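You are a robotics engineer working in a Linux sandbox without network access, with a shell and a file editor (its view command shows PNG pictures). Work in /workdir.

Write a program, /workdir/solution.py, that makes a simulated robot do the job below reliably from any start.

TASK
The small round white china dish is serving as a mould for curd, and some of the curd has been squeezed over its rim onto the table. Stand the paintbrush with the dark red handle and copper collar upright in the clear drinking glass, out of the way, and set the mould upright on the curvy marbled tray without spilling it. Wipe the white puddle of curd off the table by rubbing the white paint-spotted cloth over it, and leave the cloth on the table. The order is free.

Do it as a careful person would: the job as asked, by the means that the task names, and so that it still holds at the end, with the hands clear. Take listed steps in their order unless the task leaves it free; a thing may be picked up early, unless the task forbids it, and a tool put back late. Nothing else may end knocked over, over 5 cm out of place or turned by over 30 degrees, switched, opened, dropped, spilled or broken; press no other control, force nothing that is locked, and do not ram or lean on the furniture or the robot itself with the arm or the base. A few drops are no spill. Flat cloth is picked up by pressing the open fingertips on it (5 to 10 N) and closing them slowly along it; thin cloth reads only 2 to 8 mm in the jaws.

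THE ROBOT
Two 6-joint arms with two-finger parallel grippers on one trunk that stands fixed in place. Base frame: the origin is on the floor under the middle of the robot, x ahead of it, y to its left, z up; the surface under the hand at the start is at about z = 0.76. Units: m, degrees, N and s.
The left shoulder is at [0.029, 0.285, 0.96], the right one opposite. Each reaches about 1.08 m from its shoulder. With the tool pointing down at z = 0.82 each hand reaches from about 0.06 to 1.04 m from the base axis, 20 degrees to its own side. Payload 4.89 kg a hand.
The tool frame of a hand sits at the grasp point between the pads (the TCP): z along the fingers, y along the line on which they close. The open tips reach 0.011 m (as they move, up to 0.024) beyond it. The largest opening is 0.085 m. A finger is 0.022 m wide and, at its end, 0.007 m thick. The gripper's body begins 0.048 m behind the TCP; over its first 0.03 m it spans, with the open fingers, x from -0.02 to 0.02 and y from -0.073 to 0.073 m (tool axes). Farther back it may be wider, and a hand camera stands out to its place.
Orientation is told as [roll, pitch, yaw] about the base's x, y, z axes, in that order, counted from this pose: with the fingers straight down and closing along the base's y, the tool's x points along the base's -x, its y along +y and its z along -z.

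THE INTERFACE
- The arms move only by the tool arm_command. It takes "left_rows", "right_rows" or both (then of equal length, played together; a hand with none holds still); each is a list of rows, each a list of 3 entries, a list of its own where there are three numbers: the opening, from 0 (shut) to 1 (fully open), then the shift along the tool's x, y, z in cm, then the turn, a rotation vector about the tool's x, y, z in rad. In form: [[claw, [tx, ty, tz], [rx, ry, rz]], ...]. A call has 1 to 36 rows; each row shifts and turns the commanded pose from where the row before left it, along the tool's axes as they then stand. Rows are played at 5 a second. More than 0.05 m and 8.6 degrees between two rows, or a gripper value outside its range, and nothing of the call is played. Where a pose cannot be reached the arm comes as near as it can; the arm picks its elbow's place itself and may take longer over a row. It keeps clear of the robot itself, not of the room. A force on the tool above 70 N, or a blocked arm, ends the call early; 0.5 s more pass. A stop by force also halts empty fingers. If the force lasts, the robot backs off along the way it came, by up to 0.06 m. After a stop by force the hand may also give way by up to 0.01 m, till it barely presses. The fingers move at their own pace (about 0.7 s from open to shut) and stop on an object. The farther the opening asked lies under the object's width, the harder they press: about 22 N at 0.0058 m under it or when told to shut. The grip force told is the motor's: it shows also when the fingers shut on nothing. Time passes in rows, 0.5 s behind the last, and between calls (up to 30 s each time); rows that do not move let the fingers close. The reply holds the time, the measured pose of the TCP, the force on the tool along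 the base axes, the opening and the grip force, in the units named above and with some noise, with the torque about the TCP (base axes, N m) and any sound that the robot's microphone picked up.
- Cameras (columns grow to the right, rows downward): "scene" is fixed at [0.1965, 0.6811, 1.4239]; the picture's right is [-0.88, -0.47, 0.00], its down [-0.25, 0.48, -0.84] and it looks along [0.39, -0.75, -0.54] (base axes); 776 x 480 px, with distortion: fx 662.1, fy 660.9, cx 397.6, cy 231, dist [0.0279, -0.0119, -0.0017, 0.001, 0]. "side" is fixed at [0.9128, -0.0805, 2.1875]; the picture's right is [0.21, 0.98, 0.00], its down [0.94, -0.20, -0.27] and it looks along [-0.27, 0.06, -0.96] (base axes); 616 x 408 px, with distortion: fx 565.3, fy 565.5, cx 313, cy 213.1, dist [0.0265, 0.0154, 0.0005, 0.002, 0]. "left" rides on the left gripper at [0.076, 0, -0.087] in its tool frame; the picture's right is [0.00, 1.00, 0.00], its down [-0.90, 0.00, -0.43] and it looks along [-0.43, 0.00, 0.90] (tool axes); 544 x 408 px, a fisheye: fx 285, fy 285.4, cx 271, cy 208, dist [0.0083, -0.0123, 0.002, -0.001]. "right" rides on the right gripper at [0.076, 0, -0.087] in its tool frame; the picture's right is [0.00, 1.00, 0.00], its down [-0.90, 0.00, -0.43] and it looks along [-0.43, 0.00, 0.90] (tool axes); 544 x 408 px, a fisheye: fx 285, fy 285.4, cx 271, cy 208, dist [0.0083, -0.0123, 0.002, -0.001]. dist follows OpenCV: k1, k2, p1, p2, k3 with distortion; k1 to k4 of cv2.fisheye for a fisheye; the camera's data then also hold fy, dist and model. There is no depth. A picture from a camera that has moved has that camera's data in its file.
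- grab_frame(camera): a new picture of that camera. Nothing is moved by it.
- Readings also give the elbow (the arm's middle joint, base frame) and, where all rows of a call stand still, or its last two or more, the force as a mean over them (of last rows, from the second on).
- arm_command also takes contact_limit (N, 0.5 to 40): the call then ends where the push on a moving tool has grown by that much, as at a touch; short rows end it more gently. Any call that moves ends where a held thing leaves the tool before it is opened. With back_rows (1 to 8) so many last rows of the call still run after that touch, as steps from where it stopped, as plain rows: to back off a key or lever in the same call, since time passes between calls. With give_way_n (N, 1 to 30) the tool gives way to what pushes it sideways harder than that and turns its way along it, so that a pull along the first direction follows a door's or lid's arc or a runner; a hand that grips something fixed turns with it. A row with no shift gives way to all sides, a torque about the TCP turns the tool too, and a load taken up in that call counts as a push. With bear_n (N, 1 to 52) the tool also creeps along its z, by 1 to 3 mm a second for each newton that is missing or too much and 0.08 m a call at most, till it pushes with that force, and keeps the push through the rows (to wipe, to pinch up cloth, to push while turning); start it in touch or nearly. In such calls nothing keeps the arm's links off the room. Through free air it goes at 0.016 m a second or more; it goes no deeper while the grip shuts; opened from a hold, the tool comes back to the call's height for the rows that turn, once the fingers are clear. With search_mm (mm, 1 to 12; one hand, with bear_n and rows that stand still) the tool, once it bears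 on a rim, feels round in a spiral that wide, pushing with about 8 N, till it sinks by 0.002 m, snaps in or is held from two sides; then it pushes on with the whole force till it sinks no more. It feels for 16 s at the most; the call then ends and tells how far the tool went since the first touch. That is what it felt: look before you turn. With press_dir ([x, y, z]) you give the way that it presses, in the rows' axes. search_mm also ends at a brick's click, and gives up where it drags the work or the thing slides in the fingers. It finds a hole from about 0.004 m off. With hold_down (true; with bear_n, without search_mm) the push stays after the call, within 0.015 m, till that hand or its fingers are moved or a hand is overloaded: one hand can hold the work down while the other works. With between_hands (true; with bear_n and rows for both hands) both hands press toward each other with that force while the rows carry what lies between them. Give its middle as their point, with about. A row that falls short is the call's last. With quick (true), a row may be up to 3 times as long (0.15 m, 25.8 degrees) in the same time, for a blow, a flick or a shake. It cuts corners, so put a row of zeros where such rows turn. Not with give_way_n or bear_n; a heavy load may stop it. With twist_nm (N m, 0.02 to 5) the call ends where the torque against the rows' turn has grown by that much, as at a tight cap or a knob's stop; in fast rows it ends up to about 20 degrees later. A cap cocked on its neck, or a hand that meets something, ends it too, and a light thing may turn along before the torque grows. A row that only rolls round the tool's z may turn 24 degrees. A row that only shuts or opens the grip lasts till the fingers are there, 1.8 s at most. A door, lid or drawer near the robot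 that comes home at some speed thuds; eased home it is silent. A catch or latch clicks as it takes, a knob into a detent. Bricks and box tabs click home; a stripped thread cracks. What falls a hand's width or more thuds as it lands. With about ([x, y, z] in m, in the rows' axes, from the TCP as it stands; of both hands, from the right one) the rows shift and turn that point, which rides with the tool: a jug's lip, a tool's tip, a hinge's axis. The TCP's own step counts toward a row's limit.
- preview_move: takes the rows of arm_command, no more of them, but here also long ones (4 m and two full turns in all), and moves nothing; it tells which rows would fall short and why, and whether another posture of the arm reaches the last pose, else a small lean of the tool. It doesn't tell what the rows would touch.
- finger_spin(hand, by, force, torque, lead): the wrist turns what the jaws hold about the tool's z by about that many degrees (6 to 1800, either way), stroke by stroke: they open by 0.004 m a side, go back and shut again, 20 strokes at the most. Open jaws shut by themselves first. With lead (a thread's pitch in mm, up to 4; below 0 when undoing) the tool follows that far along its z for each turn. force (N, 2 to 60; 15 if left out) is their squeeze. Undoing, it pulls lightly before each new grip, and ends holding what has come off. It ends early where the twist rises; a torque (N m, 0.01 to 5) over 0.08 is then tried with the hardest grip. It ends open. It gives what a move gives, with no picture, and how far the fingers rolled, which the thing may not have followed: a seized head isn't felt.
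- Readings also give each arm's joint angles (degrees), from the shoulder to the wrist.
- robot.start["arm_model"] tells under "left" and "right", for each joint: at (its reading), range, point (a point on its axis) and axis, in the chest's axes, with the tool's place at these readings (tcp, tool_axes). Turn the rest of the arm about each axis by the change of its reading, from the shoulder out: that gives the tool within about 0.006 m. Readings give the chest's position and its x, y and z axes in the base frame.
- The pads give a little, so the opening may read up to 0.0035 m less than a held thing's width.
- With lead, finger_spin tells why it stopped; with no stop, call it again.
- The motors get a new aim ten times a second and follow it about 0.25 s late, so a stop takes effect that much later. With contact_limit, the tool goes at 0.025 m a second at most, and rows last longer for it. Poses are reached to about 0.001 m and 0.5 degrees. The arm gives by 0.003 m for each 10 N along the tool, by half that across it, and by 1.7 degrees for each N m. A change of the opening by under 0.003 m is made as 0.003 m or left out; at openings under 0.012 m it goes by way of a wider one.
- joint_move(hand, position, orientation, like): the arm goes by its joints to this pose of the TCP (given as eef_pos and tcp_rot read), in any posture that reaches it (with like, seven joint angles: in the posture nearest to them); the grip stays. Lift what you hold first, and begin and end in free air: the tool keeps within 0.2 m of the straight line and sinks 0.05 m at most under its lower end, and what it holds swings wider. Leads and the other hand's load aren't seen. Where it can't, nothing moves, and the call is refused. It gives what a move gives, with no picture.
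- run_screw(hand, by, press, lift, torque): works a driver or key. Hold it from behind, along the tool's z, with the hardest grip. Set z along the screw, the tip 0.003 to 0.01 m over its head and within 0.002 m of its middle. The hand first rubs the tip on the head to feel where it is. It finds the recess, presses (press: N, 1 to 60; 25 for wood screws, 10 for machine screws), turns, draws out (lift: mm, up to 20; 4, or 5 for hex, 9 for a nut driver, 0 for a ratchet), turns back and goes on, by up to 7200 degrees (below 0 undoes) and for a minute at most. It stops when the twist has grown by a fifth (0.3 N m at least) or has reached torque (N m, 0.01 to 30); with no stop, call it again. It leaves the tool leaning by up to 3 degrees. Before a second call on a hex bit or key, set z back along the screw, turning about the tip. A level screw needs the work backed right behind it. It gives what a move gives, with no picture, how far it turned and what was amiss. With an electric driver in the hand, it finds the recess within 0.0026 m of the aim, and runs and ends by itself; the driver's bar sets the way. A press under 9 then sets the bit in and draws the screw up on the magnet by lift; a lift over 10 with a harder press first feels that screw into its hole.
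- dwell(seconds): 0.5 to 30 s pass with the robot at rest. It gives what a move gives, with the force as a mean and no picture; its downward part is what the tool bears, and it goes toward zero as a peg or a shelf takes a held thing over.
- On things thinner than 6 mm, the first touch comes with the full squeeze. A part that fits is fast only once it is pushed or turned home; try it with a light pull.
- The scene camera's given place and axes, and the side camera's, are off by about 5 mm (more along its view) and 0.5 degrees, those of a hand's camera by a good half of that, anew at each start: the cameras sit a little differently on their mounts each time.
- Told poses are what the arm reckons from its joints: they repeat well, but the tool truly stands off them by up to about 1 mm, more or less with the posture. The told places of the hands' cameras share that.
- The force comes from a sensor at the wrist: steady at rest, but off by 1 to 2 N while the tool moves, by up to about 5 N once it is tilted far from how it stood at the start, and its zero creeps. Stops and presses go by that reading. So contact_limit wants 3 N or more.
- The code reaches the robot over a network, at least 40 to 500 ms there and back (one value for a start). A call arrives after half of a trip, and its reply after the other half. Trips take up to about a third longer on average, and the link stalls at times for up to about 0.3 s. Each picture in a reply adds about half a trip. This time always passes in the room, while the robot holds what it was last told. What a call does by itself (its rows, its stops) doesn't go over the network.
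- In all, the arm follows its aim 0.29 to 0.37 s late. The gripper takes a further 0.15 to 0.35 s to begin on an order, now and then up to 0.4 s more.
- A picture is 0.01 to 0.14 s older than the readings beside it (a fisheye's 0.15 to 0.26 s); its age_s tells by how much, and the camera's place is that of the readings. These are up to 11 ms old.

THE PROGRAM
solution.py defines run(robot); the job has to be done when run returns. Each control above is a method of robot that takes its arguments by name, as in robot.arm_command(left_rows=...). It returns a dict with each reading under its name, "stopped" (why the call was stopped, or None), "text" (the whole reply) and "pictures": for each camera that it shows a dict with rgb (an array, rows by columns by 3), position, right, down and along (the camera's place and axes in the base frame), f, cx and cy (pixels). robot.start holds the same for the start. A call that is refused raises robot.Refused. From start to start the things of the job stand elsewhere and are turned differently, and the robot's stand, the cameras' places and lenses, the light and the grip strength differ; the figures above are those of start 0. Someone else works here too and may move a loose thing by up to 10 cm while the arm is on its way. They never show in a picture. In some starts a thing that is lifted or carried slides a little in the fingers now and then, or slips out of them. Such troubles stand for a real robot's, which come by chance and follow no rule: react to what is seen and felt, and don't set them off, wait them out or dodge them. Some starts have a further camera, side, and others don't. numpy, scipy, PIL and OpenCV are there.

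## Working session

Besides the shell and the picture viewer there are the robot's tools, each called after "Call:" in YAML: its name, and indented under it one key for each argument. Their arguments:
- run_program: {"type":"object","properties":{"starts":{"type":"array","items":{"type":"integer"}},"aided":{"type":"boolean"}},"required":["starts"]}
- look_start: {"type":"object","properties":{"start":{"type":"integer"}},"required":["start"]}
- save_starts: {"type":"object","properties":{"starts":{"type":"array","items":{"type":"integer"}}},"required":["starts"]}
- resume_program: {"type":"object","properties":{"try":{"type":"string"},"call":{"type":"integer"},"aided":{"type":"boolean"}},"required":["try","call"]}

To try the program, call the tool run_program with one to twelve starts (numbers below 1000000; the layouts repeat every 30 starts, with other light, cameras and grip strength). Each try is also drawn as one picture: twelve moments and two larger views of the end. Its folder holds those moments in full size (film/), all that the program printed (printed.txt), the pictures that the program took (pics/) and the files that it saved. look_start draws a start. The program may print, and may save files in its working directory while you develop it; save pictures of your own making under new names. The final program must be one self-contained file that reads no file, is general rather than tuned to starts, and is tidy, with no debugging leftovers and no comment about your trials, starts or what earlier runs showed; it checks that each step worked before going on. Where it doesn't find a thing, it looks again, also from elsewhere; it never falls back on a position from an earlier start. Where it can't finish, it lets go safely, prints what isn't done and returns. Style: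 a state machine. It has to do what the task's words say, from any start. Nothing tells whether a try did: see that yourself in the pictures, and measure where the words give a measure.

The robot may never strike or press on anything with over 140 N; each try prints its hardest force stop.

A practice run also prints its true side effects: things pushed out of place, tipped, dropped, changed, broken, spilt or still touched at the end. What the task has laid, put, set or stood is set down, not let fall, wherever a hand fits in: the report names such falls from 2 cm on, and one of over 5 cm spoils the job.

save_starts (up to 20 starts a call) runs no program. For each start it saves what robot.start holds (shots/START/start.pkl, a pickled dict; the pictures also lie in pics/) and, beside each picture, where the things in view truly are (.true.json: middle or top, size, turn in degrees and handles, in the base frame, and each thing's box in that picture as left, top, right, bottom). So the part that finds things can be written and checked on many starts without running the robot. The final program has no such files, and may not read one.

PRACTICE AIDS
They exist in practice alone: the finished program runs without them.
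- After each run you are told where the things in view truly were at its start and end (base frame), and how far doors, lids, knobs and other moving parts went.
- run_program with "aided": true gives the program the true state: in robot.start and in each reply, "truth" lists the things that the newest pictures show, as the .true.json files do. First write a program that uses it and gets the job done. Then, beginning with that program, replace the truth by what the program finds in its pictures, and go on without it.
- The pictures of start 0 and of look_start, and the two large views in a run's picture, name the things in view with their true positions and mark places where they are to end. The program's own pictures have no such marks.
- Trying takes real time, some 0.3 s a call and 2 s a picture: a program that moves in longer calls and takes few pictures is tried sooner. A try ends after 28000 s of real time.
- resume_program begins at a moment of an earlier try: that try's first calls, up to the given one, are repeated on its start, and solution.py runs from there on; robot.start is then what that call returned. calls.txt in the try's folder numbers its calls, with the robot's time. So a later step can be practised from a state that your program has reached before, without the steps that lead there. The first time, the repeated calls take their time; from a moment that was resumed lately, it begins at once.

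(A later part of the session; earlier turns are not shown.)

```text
truly, at the start (base frame, m): dark red round brush middle [0.846, 0.112, 0.782], turned -2.0 degrees; water glass middle [0.735, -0.257, 0.806], turned 94.0 degrees; china mixing dish middle [0.393, -0.38, 0.773], turned 144.0 degrees; marbled tray middle [0.901, 0.116, 0.77], turned -90.0 degrees; blotting cloth middle [0.688, -0.087, 0.763], its own corners [[0.596, -0.008, 0.763], [0.608, -0.175, 0.763], [0.775, -0.164, 0.766], [0.763, 0.002, 0.763]], 100% lying open; white table top [0.825, 0.3, 0.76], turned -90.0 degrees; lamp black paint pan middle [0.637, 0.212, 0.766], turned -101.0 degrees; blue grey paint pan middle [0.644, 0.25, 0.766], turned -101.0 degrees; violet paint pan middle [0.675, 0.205, 0.766], turned -101.0 degrees; burnt sienna paint pan middle [0.651, 0.288, 0.766], turned -101.0 degrees; rose paint pan middle [0.682, 0.243, 0.766], turned -101.0 degrees; scarlet paint pan middle [0.69, 0.281, 0.766], turned -101.0 degrees; sap green paint pan middle [0.658, 0.326, 0.766], turned -101.0 degrees; folding palette middle [0.674, 0.303, 0.766], turned -101.0 degrees; orange paint pan middle [0.697, 0.318, 0.766], turned -101.0 degrees; turquoise paint pan middle [0.666, 0.364, 0.766], turned -101.0 degrees
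truly, at the end (base frame, m): dark red round brush middle [0.756, -0.229, 0.86], turned -118.0 degrees; water glass middle [0.736, -0.256, 0.806], turned 94.0 degrees; china mixing dish middle [0.858, 0.116, 0.778], turned -170.0 degrees; marbled tray middle [0.901, 0.116, 0.77], turned -90.0 degrees; blotting cloth middle [0.705, -0.084, 0.77], its own corners [[0.693, -0.015, 0.763], [0.648, -0.137, 0.763], [0.755, -0.155, 0.765], [0.724, -0.028, 0.763]], 51% lying open; white table top [0.825, 0.3, 0.76], turned -90.0 degrees; pink peony candle middle [0.94, 0.108, 0.793], turned -70.0 degrees; black round brush middle [0.855, 0.244, 0.774], turned -57.0 degrees; pad cover middle [0.904, 0.294, 0.768], turned to -0.0 degrees (shut 0.0, open 184.0); begun flower painting middle [0.9, 0.297, 0.769], its own corners [[0.828, 0.375, 0.769], [0.801, 0.259, 0.769], [0.971, 0.219, 0.769], [0.998, 0.335, 0.769]], 100% lying open; green watercolour pad middle [0.904, 0.294, 0.764], turned -100.0 degrees; violet paint pan middle [0.675, 0.205, 0.766], turned -101.0 degrees; palette lid middle [0.763, 0.286, 0.762], turned to 180.0 degrees (shut 0.0, open 180.0); rose paint pan middle [0.682, 0.243, 0.766], turned -101.0 degrees; scarlet paint pan middle [0.69, 0.281, 0.766], turned -101.0 degrees; lamp black paint pan middle [0.637, 0.212, 0.766], turned -101.0 degrees
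truly, parts that move: palette lid turns from 0 (shut) to 180 (open) degrees: 180 at the start, 180 to 180 on the way, 180 at the end; pad cover turns from 0 (shut) to 184 (open) degrees: -0 at the start, -0 to -0 on the way, -0 at the end; brush tuft turns from 0 (shut) to 75 (open) degrees: 0 at the start, -0.1 to 0 on the way, -0.1 at the end; brush tuft turns from 0 (shut) to 75 (open) degrees: 0.6 at the start, 0.6 to 0.6 on the way, 0.6 at the end; brush tuft turns from 0 (shut) to 75 (open) degrees: 0.2 at the start, 0.2 to 0.2 on the way, 0.2 at the end; brush tuft turns from 0 (shut) to 75 (open) degrees: 0 at the start, 0 to 0 on the way, 0 at the end; brush tuft turns from 0 (shut) to 75 (open) degrees: -0.1 at the start, -0.1 to -0.1 on the way, -0.1 at the end; clip jaw turns from -4 (shut) to 24 (open) degrees: -1.8 at the start, -1.8 to -1.8 on the way, -1.8 at the end
Setback: the cloth is not where it was

start 225589: the program ran to its end; ended at 372 s after 158 calls; force stops 0; side effects: none; picture: runs/025_start225589/film.png
truly, at the start (base frame, m): dark red round brush middle [0.796, 0.212, 0.782], turned -2.0 degrees; water glass middle [0.811, 0.044, 0.806], turned -18.0 degrees; china mixing dish middle [0.324, -0.281, 0.773], turned 144.0 degrees; marbled tray middle [0.851, 0.216, 0.77], turned -90.0 degrees; blotting cloth middle [0.638, 0.013, 0.763], its own corners [[0.546, 0.092, 0.763], [0.558, -0.075, 0.763], [0.725, -0.064, 0.766], [0.713, 0.102, 0.763]], 100% lying open; white table top [0.775, 0.4, 0.76], turned -90.0 degrees; lamp black paint pan middle [0.587, 0.312, 0.766], turned -101.0 degrees; violet paint pan middle [0.625, 0.305, 0.766], turned -101.0 degrees; blue grey paint pan middle [0.594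, 0.35, 0.766], turned -101.0 degrees; rose paint pan middle [0.632, 0.343, 0.766], turned -101.0 degrees; burnt sienna paint pan middle [0.601, 0.388, 0.766], turned -101.0 degrees; scarlet paint pan middle [0.64, 0.381, 0.766], turned -101.0 degrees; folding palette middle [0.624, 0.403, 0.766], turned -101.0 degrees; sap green paint pan middle [0.609, 0.426, 0.766], turned -101.0 degrees; orange paint pan middle [0.647, 0.418, 0.766], turned -101.0 degrees; palette lid middle [0.713, 0.386, 0.762], turned to 180.0 degrees (shut 0.0, open 180.0)
truly, at the end (base frame, m): dark red round brush middle [0.824, 0.077, 0.86], turned -109.0 degrees; water glass middle [0.812, 0.046, 0.806], turned -17.0 degrees; china mixing dish middle [0.807, 0.216, 0.778], turned -139.0 degrees; marbled tray middle [0.851, 0.216, 0.77], turned -90.0 degrees; blotting cloth middle [0.618, 0.02, 0.775], its own corners [[0.625, 0.096, 0.763], [0.56, -0.01, 0.764], [0.659, -0.045, 0.772], [0.656, 0.075, 0.763]], 40% lying open; white table top [0.775, 0.4, 0.76], turned -90.0 degrees; brush tuft middle [0.831, 0.089, 0.954], turned to -0.0 degrees (shut 0.0, open 75.0); pink peony candle middle [0.89, 0.208, 0.793], turned -70.0 degrees; black round brush middle [0.805, 0.344, 0.774], turned -57.0 degrees; pad cover middle [0.854, 0.394, 0.768], turned to -0.0 degrees (shut 0.0, open 184.0); begun flower painting middle [0.85, 0.397, 0.769], its own corners [[0.778, 0.475, 0.769], [0.751, 0.359, 0.769], [0.921, 0.319, 0.769], [0.948, 0.435, 0.769]], 100% lying open; green watercolour pad middle [0.854, 0.394, 0.764], turned -100.0 degrees; palette lid middle [0.713, 0.386, 0.762], turned to 180.0 degrees (shut 0.0, open 180.0); violet paint pan middle [0.625, 0.305, 0.766], turned -101.0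 degrees; rose paint pan middle [0.632, 0.343, 0.766], turned -101.0 degrees; scarlet paint pan middle [0.64, 0.381, 0.766], turned -101.0 degrees
truly, parts that move: palette lid turns from 0 (shut) to 180 (open) degrees: 180 at the start, 180 to 180 on the way, 180 at the end; brush tuft turns from 0 (shut) to 75 (open) degrees: 0 at the start, 0 to 0.6 on the way, -0 at the end; water mister trigger turns from 0 (shut) to 20 (open) degrees: -0 at the start, -0 to -0 on the way, -0 at the end; pad cover turns from 0 (shut) to 184 (open) degrees: -0 at the start, -0 to -0 on the way, -0 at the end; brush tuft turns from 0 (shut) to 75 (open) degrees: 0.6 at the start, 0.6 to 0.6 on the way, 0.6 at the end; brush tuft turns from 0 (shut) to 75 (open) degrees: 0.2 at the start, 0.2 to 0.2 on the way, 0.2 at the end; brush tuft turns from 0 (shut) to 75 (open) degrees: 0 at the start, 0 to 0 on the way, 0 at the end; brush tuft turns from 0 (shut) to 75 (open) degrees: -0 at the start, -0 to -0 on the way, -0 at the end

start 733970: the program ran to its end; ended at 420 s after 176 calls; force stops 0; side effects: none; picture: runs/025_start733970/film.png
truly, at the start (base frame, m): dark red round brush middle [0.796, 0.162, 0.782], turned -2.0 degrees; water glass middle [0.798, -0.028, 0.806], turned -2.0 degrees; china mixing dish middle [0.479, -0.155, 0.773], turned -13.0 degrees; marbled tray middle [0.851, 0.166, 0.77], turned -90.0 degrees; blotting cloth middle [0.638, -0.037, 0.763], its own corners [[0.546, 0.042, 0.763], [0.558, -0.125, 0.763], [0.725, -0.114, 0.766], [0.713, 0.052, 0.763]], 100% lying open; white table top [0.775, 0.35, 0.76], turned -90.0 degrees; brush tuft middle [0.829, -0.267, 0.915], turned to 0.6 degrees (shut 0.0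, open 75.0); brush tuft middle [0.882, -0.36, 0.919], turned to 0.0 degrees (shut 0.0, open 75.0); long-haired rigger brush middle [0.876, -0.293, 0.837], turned 95.0 degrees; fat wash brush middle [0.892, -0.309, 0.84], turned -153.0 degrees; fine detail brush middle [0.9, -0.284, 0.837], turned -41.0 degrees; lamp black paint pan middle [0.587, 0.262, 0.766], turned -101.0 degrees; violet paint pan middle [0.625, 0.255, 0.766], turned -101.0 degrees; blue grey paint pan middle [0.594, 0.3, 0.766], turned -101.0 degrees; rose paint pan middle [0.632, 0.293, 0.766], turned -101.0 degrees; brush pot middle [0.89, -0.295, 0.812], turned -90.0 degrees
truly, at the end (base frame, m): dark red round brush middle [0.811, 0.006, 0.86], turned -115.0 degrees; water glass middle [0.798, -0.026, 0.806], turned -4.0 degrees; china mixing dish middle [0.805, 0.167, 0.778], turned -16.0 degrees; marbled tray middle [0.851, 0.166, 0.77], turned -90.0 degrees; blotting cloth middle [0.622, -0.03, 0.772], its own corners [[0.643, 0.027, 0.763], [0.553, -0.105, 0.763], [0.677, -0.035, 0.765], [0.685, -0.009, 0.763]], 49% lying open; white table top [0.775, 0.35, 0.76], turned -90.0 degrees; brush tuft middle [0.816, 0.016, 0.954], turned to -0.0 degrees (shut 0.0, open 75.0); pink peony candle middle [0.89, 0.158, 0.793], turned -70.0 degrees; black round brush middle [0.805, 0.294, 0.774], turned -57.0 degrees; pad cover middle [0.854, 0.344, 0.768], turned to -0.0 degrees (shut 0.0, open 184.0); begun flower painting middle [0.85, 0.347, 0.769], its own corners [[0.778, 0.425, 0.769], [0.751, 0.309, 0.769], [0.921, 0.269, 0.769], [0.948, 0.385, 0.769]], 100% lying open; green watercolour pad middle [0.854, 0.344, 0.764], turned -100.0 degrees; palette lid middle [0.713, 0.336, 0.762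], turned to 180.0 degrees (shut 0.0, open 180.0); violet paint pan middle [0.625, 0.255, 0.766], turned -101.0 degrees; rose paint pan middle [0.632, 0.293, 0.766], turned -101.0 degrees; scarlet paint pan middle [0.64, 0.331, 0.766], turned -101.0 degrees
truly, parts that move: brush tuft turns from 0 (shut) to 75 (open) degrees: 0.6 at the start, 0.6 to 0.6 on the way, 0.6 at the end; brush tuft turns from 0 (shut) to 75 (open) degrees: 0 at the start, 0 to 0 on the way, 0 at the end; pad cover turns from 0 (shut) to 184 (open) degrees: -0 at the start, -0 to -0 on the way, -0 at the end; palette lid turns from 0 (shut) to 180 (open) degrees: 180 at the start, 180 to 180 on the way, 180 at the end; brush tuft turns from 0 (shut) to 75 (open) degrees: 0 at the start, 0 to 0.6 on the way, -0 at the end; brush tuft turns from 0 (shut) to 75 (open) degrees: 0.2 at the start, 0.2 to 0.2 on the way, 0.2 at the end; brush tuft turns from 0 (shut) to 75 (open) degrees: -0 at the start, -0 to -0 on the way, -0 at the end; clip jaw turns from -4 (shut) to 24 (open) degrees: -1.8 at the start, -1.8 to -1.8 on the way, -1.8 at the end

start 925221: the program ran to its end; ended at 375 s after 155 calls; force stops 0; side effects: none; picture: runs/025_start925221/film.png
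truly, at the start (base frame, m): dark red round brush middle [0.796, 0.162, 0.782], turned -2.0 degrees; water glass middle [0.994, -0.001, 0.806], turned 70.0 degrees; china mixing dish middle [0.584, -0.187, 0.773], turned -84.0 degrees; marbled tray middle [0.851, 0.166, 0.77], turned -90.0 degrees; blotting cloth middle [0.638, -0.037, 0.763], its own corners [[0.546, 0.042, 0.763], [0.558, -0.125, 0.763], [0.725, -0.114, 0.766], [0.713, 0.052, 0.763]], 100% lying open; white table top [0.775, 0.35, 0.76], turned -90.0 degrees; lamp black paint pan middle [0.587, 0.262, 0.766], turned -101.0 degrees; blue grey paint pan middle [0.594, 0.3, 0.766], turned -101.0 degrees; violet paint pan middle [0.625, 0.255, 0.766], turned -101.0 degrees; rose paint pan middle [0.632, 0.293, 0.766], turned -101.0 degrees; burnt sienna paint pan middle [0.601, 0.338, 0.766], turned -101.0 degrees; scarlet paint pan middle [0.64, 0.331, 0.766], turned -101.0 degrees; folding palette middle [0.624, 0.353, 0.766], turned -101.0 degrees; sap green paint pan middle [0.608, 0.376, 0.766], turned -101.0 degrees; orange paint pan middle [0.647, 0.368, 0.766], turned -101.0 degrees; turquoise paint pan middle [0.616, 0.414, 0.766], turned -101.0 degrees
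truly, at the end (base frame, m): dark red round brush middle [1.001, 0.034, 0.86], turned -124.0 degrees; water glass middle [0.994, 0.001, 0.806], turned 70.0 degrees; china mixing dish middle [0.805, 0.165, 0.778], turned -86.0 degrees; marbled tray middle [0.851, 0.166, 0.77], turned -90.0 degrees; blotting cloth middle [0.652, -0.029, 0.772], its own corners [[0.636, 0.045, 0.763], [0.599, -0.089, 0.763], [0.71, -0.084, 0.765], [0.671, 0.033, 0.763]], 44% lying open; white table top [0.775, 0.35, 0.76], turned -90.0 degrees; brush tuft middle [1.003, 0.047, 0.954], turned to -0.0 degrees (shut 0.0, open 75.0); pink peony candle middle [0.89, 0.158, 0.793], turned -70.0 degrees; black round brush middle [0.805, 0.294, 0.774], turned -57.0 degrees; pad cover middle [0.854, 0.344, 0.768], turned to -0.0 degrees (shut 0.0, open 184.0); begun flower painting middle [0.85, 0.347, 0.769], its own corners [[0.778, 0.425, 0.769], [0.751, 0.309, 0.769], [0.921, 0.269, 0.769], [0.948, 0.385, 0.769]], 100% lying open; green watercolour pad middle [0.854, 0.344, 0.764], turned -100.0 degrees; palette lid middle [0.713, 0.336, 0.762], turned to 180.0 degrees (shut 0.0, open 180.0); violet paint pan middle [0.625, 0.255, 0.766], turned -101.0 degrees; rose paint pan middle [0.632, 0.293, 0.766], turned -101.0 degrees; scarlet paint pan middle [0.64, 0.331, 0.766], turned -101.0 degrees
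truly, parts that move: brush tuft turns from 0 (shut) to 75 (open) degrees: 0 at the start, 0 to 0.6 on the way, -0 at the end; water mister trigger turns from 0 (shut) to 20 (open) degrees: -0 at the start, -0 to -0 on the way, -0 at the end; brush tuft turns from 0 (shut) to 75 (open) degrees: 0.6 at the start, 0.6 to 0.6 on the way, 0.6 at the end; brush tuft turns from 0 (shut) to 75 (open) degrees: 0 at the start, 0 to 0 on the way, 0 at the end; pad cover turns from 0 (shut) to 184 (open) degrees: -0 at the start, -0 to -0 on the way, -0 at the end; palette lid turns from 0 (shut) to 180 (open) degrees: 180 at the start, 180 to 180 on the way, 180 at the end; brush tuft turns from 0 (shut) to 75 (open) degrees: 0.2 at the start, 0.2 to 0.2 on the way, 0.2 at the end; brush tuft turns from 0 (shut) to 75 (open) degrees: -0 at the start, -0 to -0 on the way, -0 at the end

start 487792: the program ran to its end; ended at 499 s after 195 calls; force stops 0; side effects: none; picture: runs/025_start487792/film.png
truly, at the start (base frame, m): dark red round brush middle [0.846, 0.162, 0.782], turned -2.0 degrees; water glass middle [0.752, -0.26, 0.806], turned 10.0 degrees; china mixing dish middle [0.62, -0.233, 0.773], turned 160.0 degrees; marbled tray middle [0.901, 0.166, 0.77], turned -90.0 degrees; blotting cloth middle [0.688, -0.037, 0.763], its own corners [[0.596, 0.042, 0.763], [0.608, -0.125, 0.763], [0.775, -0.114, 0.766], [0.763, 0.052, 0.763]], 100% lying open; white table top [0.825, 0.35, 0.76], turned -90.0 degrees; lamp black paint pan middle [0.637, 0.262, 0.766], turned -101.0 degrees; violet paint pan middle [0.675, 0.255, 0.766], turned -101.0 degrees; blue grey paint pan middle [0.644, 0.3, 0.766], turned -101.0 degrees; rose paint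 pan middle [0.682, 0.293, 0.766], turned -101.0 degrees; burnt sienna paint pan middle [0.651, 0.338, 0.766], turned -101.0 degrees; scarlet paint pan middle [0.69, 0.331, 0.766], turned -101.0 degrees; folding palette middle [0.674, 0.353, 0.766], turned -101.0 degrees; sap green paint pan middle [0.658, 0.376, 0.766], turned -101.0 degrees; orange paint pan middle [0.697, 0.368, 0.766], turned -101.0 degrees; brush tuft middle [0.932, -0.36, 0.919], turned to 0.0 degrees (shut 0.0, open 75.0)
truly, at the end (base frame, m): dark red round brush middle [0.773, -0.232, 0.86], turned -127.0 degrees; water glass middle [0.753, -0.259, 0.806], turned 9.0 degrees; china mixing dish middle [0.858, 0.166, 0.778], turned 159.0 degrees; marbled tray middle [0.901, 0.166, 0.77], turned -90.0 degrees; blotting cloth middle [0.683, -0.028, 0.77], its own corners [[0.667, 0.047, 0.763], [0.661, -0.051, 0.763], [0.742, -0.091, 0.765], [0.721, 0.031, 0.763]], 55% lying open; white table top [0.825, 0.35, 0.76], turned -90.0 degrees; pink peony candle middle [0.94, 0.158, 0.793], turned -70.0 degrees; black round brush middle [0.855, 0.294, 0.774], turned -57.0 degrees; pad cover middle [0.904, 0.344, 0.768], turned to -0.0 degrees (shut 0.0, open 184.0); begun flower painting middle [0.9, 0.347, 0.769], its own corners [[0.828, 0.425, 0.769], [0.801, 0.309, 0.769], [0.971, 0.269, 0.769], [0.998, 0.385, 0.769]], 100% lying open; green watercolour pad middle [0.904, 0.344, 0.764], turned -100.0 degrees; violet paint pan middle [0.675, 0.255, 0.766], turned -101.0 degrees; palette lid middle [0.763, 0.336, 0.762], turned to 180.0 degrees (shut 0.0, open 180.0); rose paint pan middle [0.682, 0.293, 0.766], turned -101.0 degrees; scarlet paint pan middle [0.69, 0.331, 0.766], turned -101.0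 degrees; lamp black paint pan middle [0.637, 0.262, 0.766], turned -101.0 degrees
truly, parts that move: brush tuft turns from 0 (shut) to 75 (open) degrees: 0 at the start, 0 to 0 on the way, 0 at the end; palette lid turns from 0 (shut) to 180 (open) degrees: 180 at the start, 180 to 180 on the way, 180 at the end; pad cover turns from 0 (shut) to 184 (open) degrees: -0 at the start, -0 to -0 on the way, -0 at the end; brush tuft turns from 0 (shut) to 75 (open) degrees: 0.6 at the start, 0.6 to 0.6 on the way, 0.6 at the end; brush tuft turns from 0 (shut) to 75 (open) degrees: 0.2 at the start, 0.2 to 0.2 on the way, 0.2 at the end; brush tuft turns from 0 (shut) to 75 (open) degrees: 0 at the start, 0 to 0 on the way, 0 at the end; water mister trigger turns from 0 (shut) to 20 (open) degrees: -0 at the start, -0 to -0 on the way, -0 at the end; brush tuft turns from 0 (shut) to 75 (open) degrees: -0 at the start, -0 to -0 on the way, -0 at the end

start 751613: the program ran to its end; ended at 363 s after 157 calls; force stops 0; side effects: none; picture: runs/025_start751613/film.png
truly, at the start (base frame, m): dark red round brush middle [0.746, 0.112, 0.782], turned -2.0 degrees; water glass middle [0.883, -0.061, 0.806], turned 172.0 degrees; china mixing dish middle [0.282, -0.338, 0.773], turned -56.0 degrees; marbled tray middle [0.801, 0.116, 0.77], turned -90.0 degrees; blotting cloth middle [0.588, -0.087, 0.763], its own corners [[0.496, -0.008, 0.763], [0.508, -0.175, 0.763], [0.675, -0.164, 0.766], [0.663, 0.002, 0.763]], 100% lying open; white table top [0.725, 0.3, 0.76], turned -90.0 degrees; brush tuft middle [0.832, -0.41, 0.919], turned to 0.0 degrees (shut 0.0, open 75.0); long-haired rigger brush middle [0.826, -0.343, 0.837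], turned 95.0 degrees; fat wash brush middle [0.842, -0.359, 0.84], turned -153.0 degrees; fine detail brush middle [0.85, -0.334, 0.837], turned -41.0 degrees; brush pot middle [0.84, -0.345, 0.812], turned -90.0 degrees; rose paint pan middle [0.582, 0.243, 0.766], turned -101.0 degrees; scarlet paint pan middle [0.59, 0.281, 0.766], turned -101.0 degrees; palette lid middle [0.663, 0.286, 0.762], turned to 180.0 degrees (shut 0.0, open 180.0); black round brush middle [0.755, 0.244, 0.774], turned -57.0 degrees; violet paint pan middle [0.575, 0.205, 0.766], turned -101.0 degrees
truly, at the end (base frame, m): dark red round brush middle [0.897, -0.029, 0.86], turned -114.0 degrees; water glass middle [0.883, -0.06, 0.806], turned 171.0 degrees; china mixing dish middle [0.753, 0.117, 0.778], turned 22.0 degrees; marbled tray middle [0.801, 0.116, 0.77], turned -90.0 degrees; blotting cloth middle [0.591, -0.087, 0.772], its own corners [[0.577, -0.022, 0.763], [0.541, -0.128, 0.763], [0.63, -0.159, 0.765], [0.613, -0.028, 0.763]], 47% lying open; white table top [0.725, 0.3, 0.76], turned -90.0 degrees; brush tuft middle [0.905, -0.018, 0.953], turned to -0.0 degrees (shut 0.0, open 75.0); pink peony candle middle [0.84, 0.108, 0.793], turned -70.0 degrees; black round brush middle [0.755, 0.244, 0.774], turned -57.0 degrees; pad cover middle [0.804, 0.294, 0.768], turned to -0.0 degrees (shut 0.0, open 184.0); begun flower painting middle [0.8, 0.297, 0.769], its own corners [[0.728, 0.375, 0.769], [0.701, 0.259, 0.769], [0.871, 0.219, 0.769], [0.898, 0.335, 0.769]], 100% lying open; green watercolour pad middle [0.804, 0.294, 0.764], turned -100.0 degrees; palette lid middle [0.663, 0.286, 0.762], turned to 180.0 degrees (shut 0.0, open 180.0); violet paint pan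 middle [0.575, 0.205, 0.766], turned -101.0 degrees; rose paint pan middle [0.582, 0.243, 0.766], turned -101.0 degrees; scarlet paint pan middle [0.59, 0.281, 0.766], turned -101.0 degrees
truly, parts that move: brush tuft turns from 0 (shut) to 75 (open) degrees: 0 at the start, 0 to 0.6 on the way, -0 at the end; palette lid turns from 0 (shut) to 180 (open) degrees: 180 at the start, 180 to 180 on the way, 180 at the end; pad cover turns from 0 (shut) to 184 (open) degrees: -0 at the start, -0 to -0 on the way, -0 at the end; brush tuft turns from 0 (shut) to 75 (open) degrees: 0.6 at the start, 0.6 to 0.6 on the way, 0.6 at the end; brush tuft turns from 0 (shut) to 75 (open) degrees: 0 at the start, 0 to 0 on the way, 0 at the end; clip jaw turns from -4 (shut) to 24 (open) degrees: -1.8 at the start, -1.8 to -1.8 on the way, -1.8 at the end; water mister trigger turns from 0 (shut) to 20 (open) degrees: -0 at the start, -0 to -0 on the way, -0 at the end; brush tuft turns from 0 (shut) to 75 (open) degrees: -0 at the start, -0 to -0 on the way, -0 at the end
```

```bash
cd /workdir && cmp solution.py dev/final_v1.py && echo same && ls runs 2>/dev/null | tail -30; ls; cat dev/t_final.py
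```

```text
same
021_start116
021_start117
021_start118
021_start119
022_start117
023_start117
024_start120
024_start121
024_start122
024_start123
024_start124
024_start125
024_start126
024_start127
024_start128
024_start129
024_start130
024_start131
025_start104957
025_start225589
025_start311388
025_start487792
025_start492646
025_start505212
025_start60014
025_start707893
025_start733970
025_start751613
025_start918465
025_start925221
__pycache__
dev
pics
runs
shots
solution.py
src
start0
view
# wiped place from the pictures of plain runs
import sys,json; sys.path.insert(0,'dev')
from data import *
ims=[];lab=[]
for d in sorted(glob.glob('/workdir/runs/'+sys.argv[1])):
    n=int(d.split('start')[1]); T={}
    for f in glob.glob(f'/workdir/shots/{n%30}/pics/*.true.json'):
        j=json.load(open(f))
        for t in (j if isinstance(j,list) else j.get('things',j.get('truth'))): T[t['name']]=t
    p=np.array(T['white table']['top'])+[-0.343,-0.382,0]; W=[]
    for f in sorted(glob.glob(d+'/pics/*.json')):
        c=json.load(open(f))
        if c.get('model')=='fisheye' and 1.055<c['position'][2]<1.097 and gap(c['position'],p)<0.12 and c['along'][2]<-0.85 and not os.path.basename(f).startswith('000'): W.append((f,c))
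    for f,c in W[-1:] if '-a' not in sys.argv else W:
        c['rgb']=cv2.imread(f[:-4]+'png')[...,::-1].copy(); R=np.array([c['right'],c['down'],c['along']]).T@np.array([[0,1,0],[-0.903,0,-0.43],[-0.43,0,0.903]])
        e=dict(pic=c,view=View(c,Pose(np.array(c['position'])-R@[0.076,0,-0.087],R),0.085,np.zeros(3)))
        im=ortho(e,p,0.17,TABLE+0.001,0.001); ims.append(np.uint8(np.clip((im-np.median(im)*0.55)*2.0,0,255))); lab.append('%d (%d looks)'%(n,len(W)))
save('view/m.png',mont(ims,4 if len(ims)<9 else 6,300,300,lab))
```

```bash
cd /workdir && python3 dev/t_final.py '025_*' && for d in runs/025_*; do echo "== $d"; cat $d/printed.txt; done
```

```text
== runs/025_start104957
Setback: the cloth is not where it was
== runs/025_start225589
== runs/025_start311388
Setback: the cloth is not where it was
== runs/025_start487792
== runs/025_start492646
== runs/025_start505212
== runs/025_start60014
== runs/025_start707893
== runs/025_start733970
== runs/025_start751613
== runs/025_start918465
== runs/025_start925221
```

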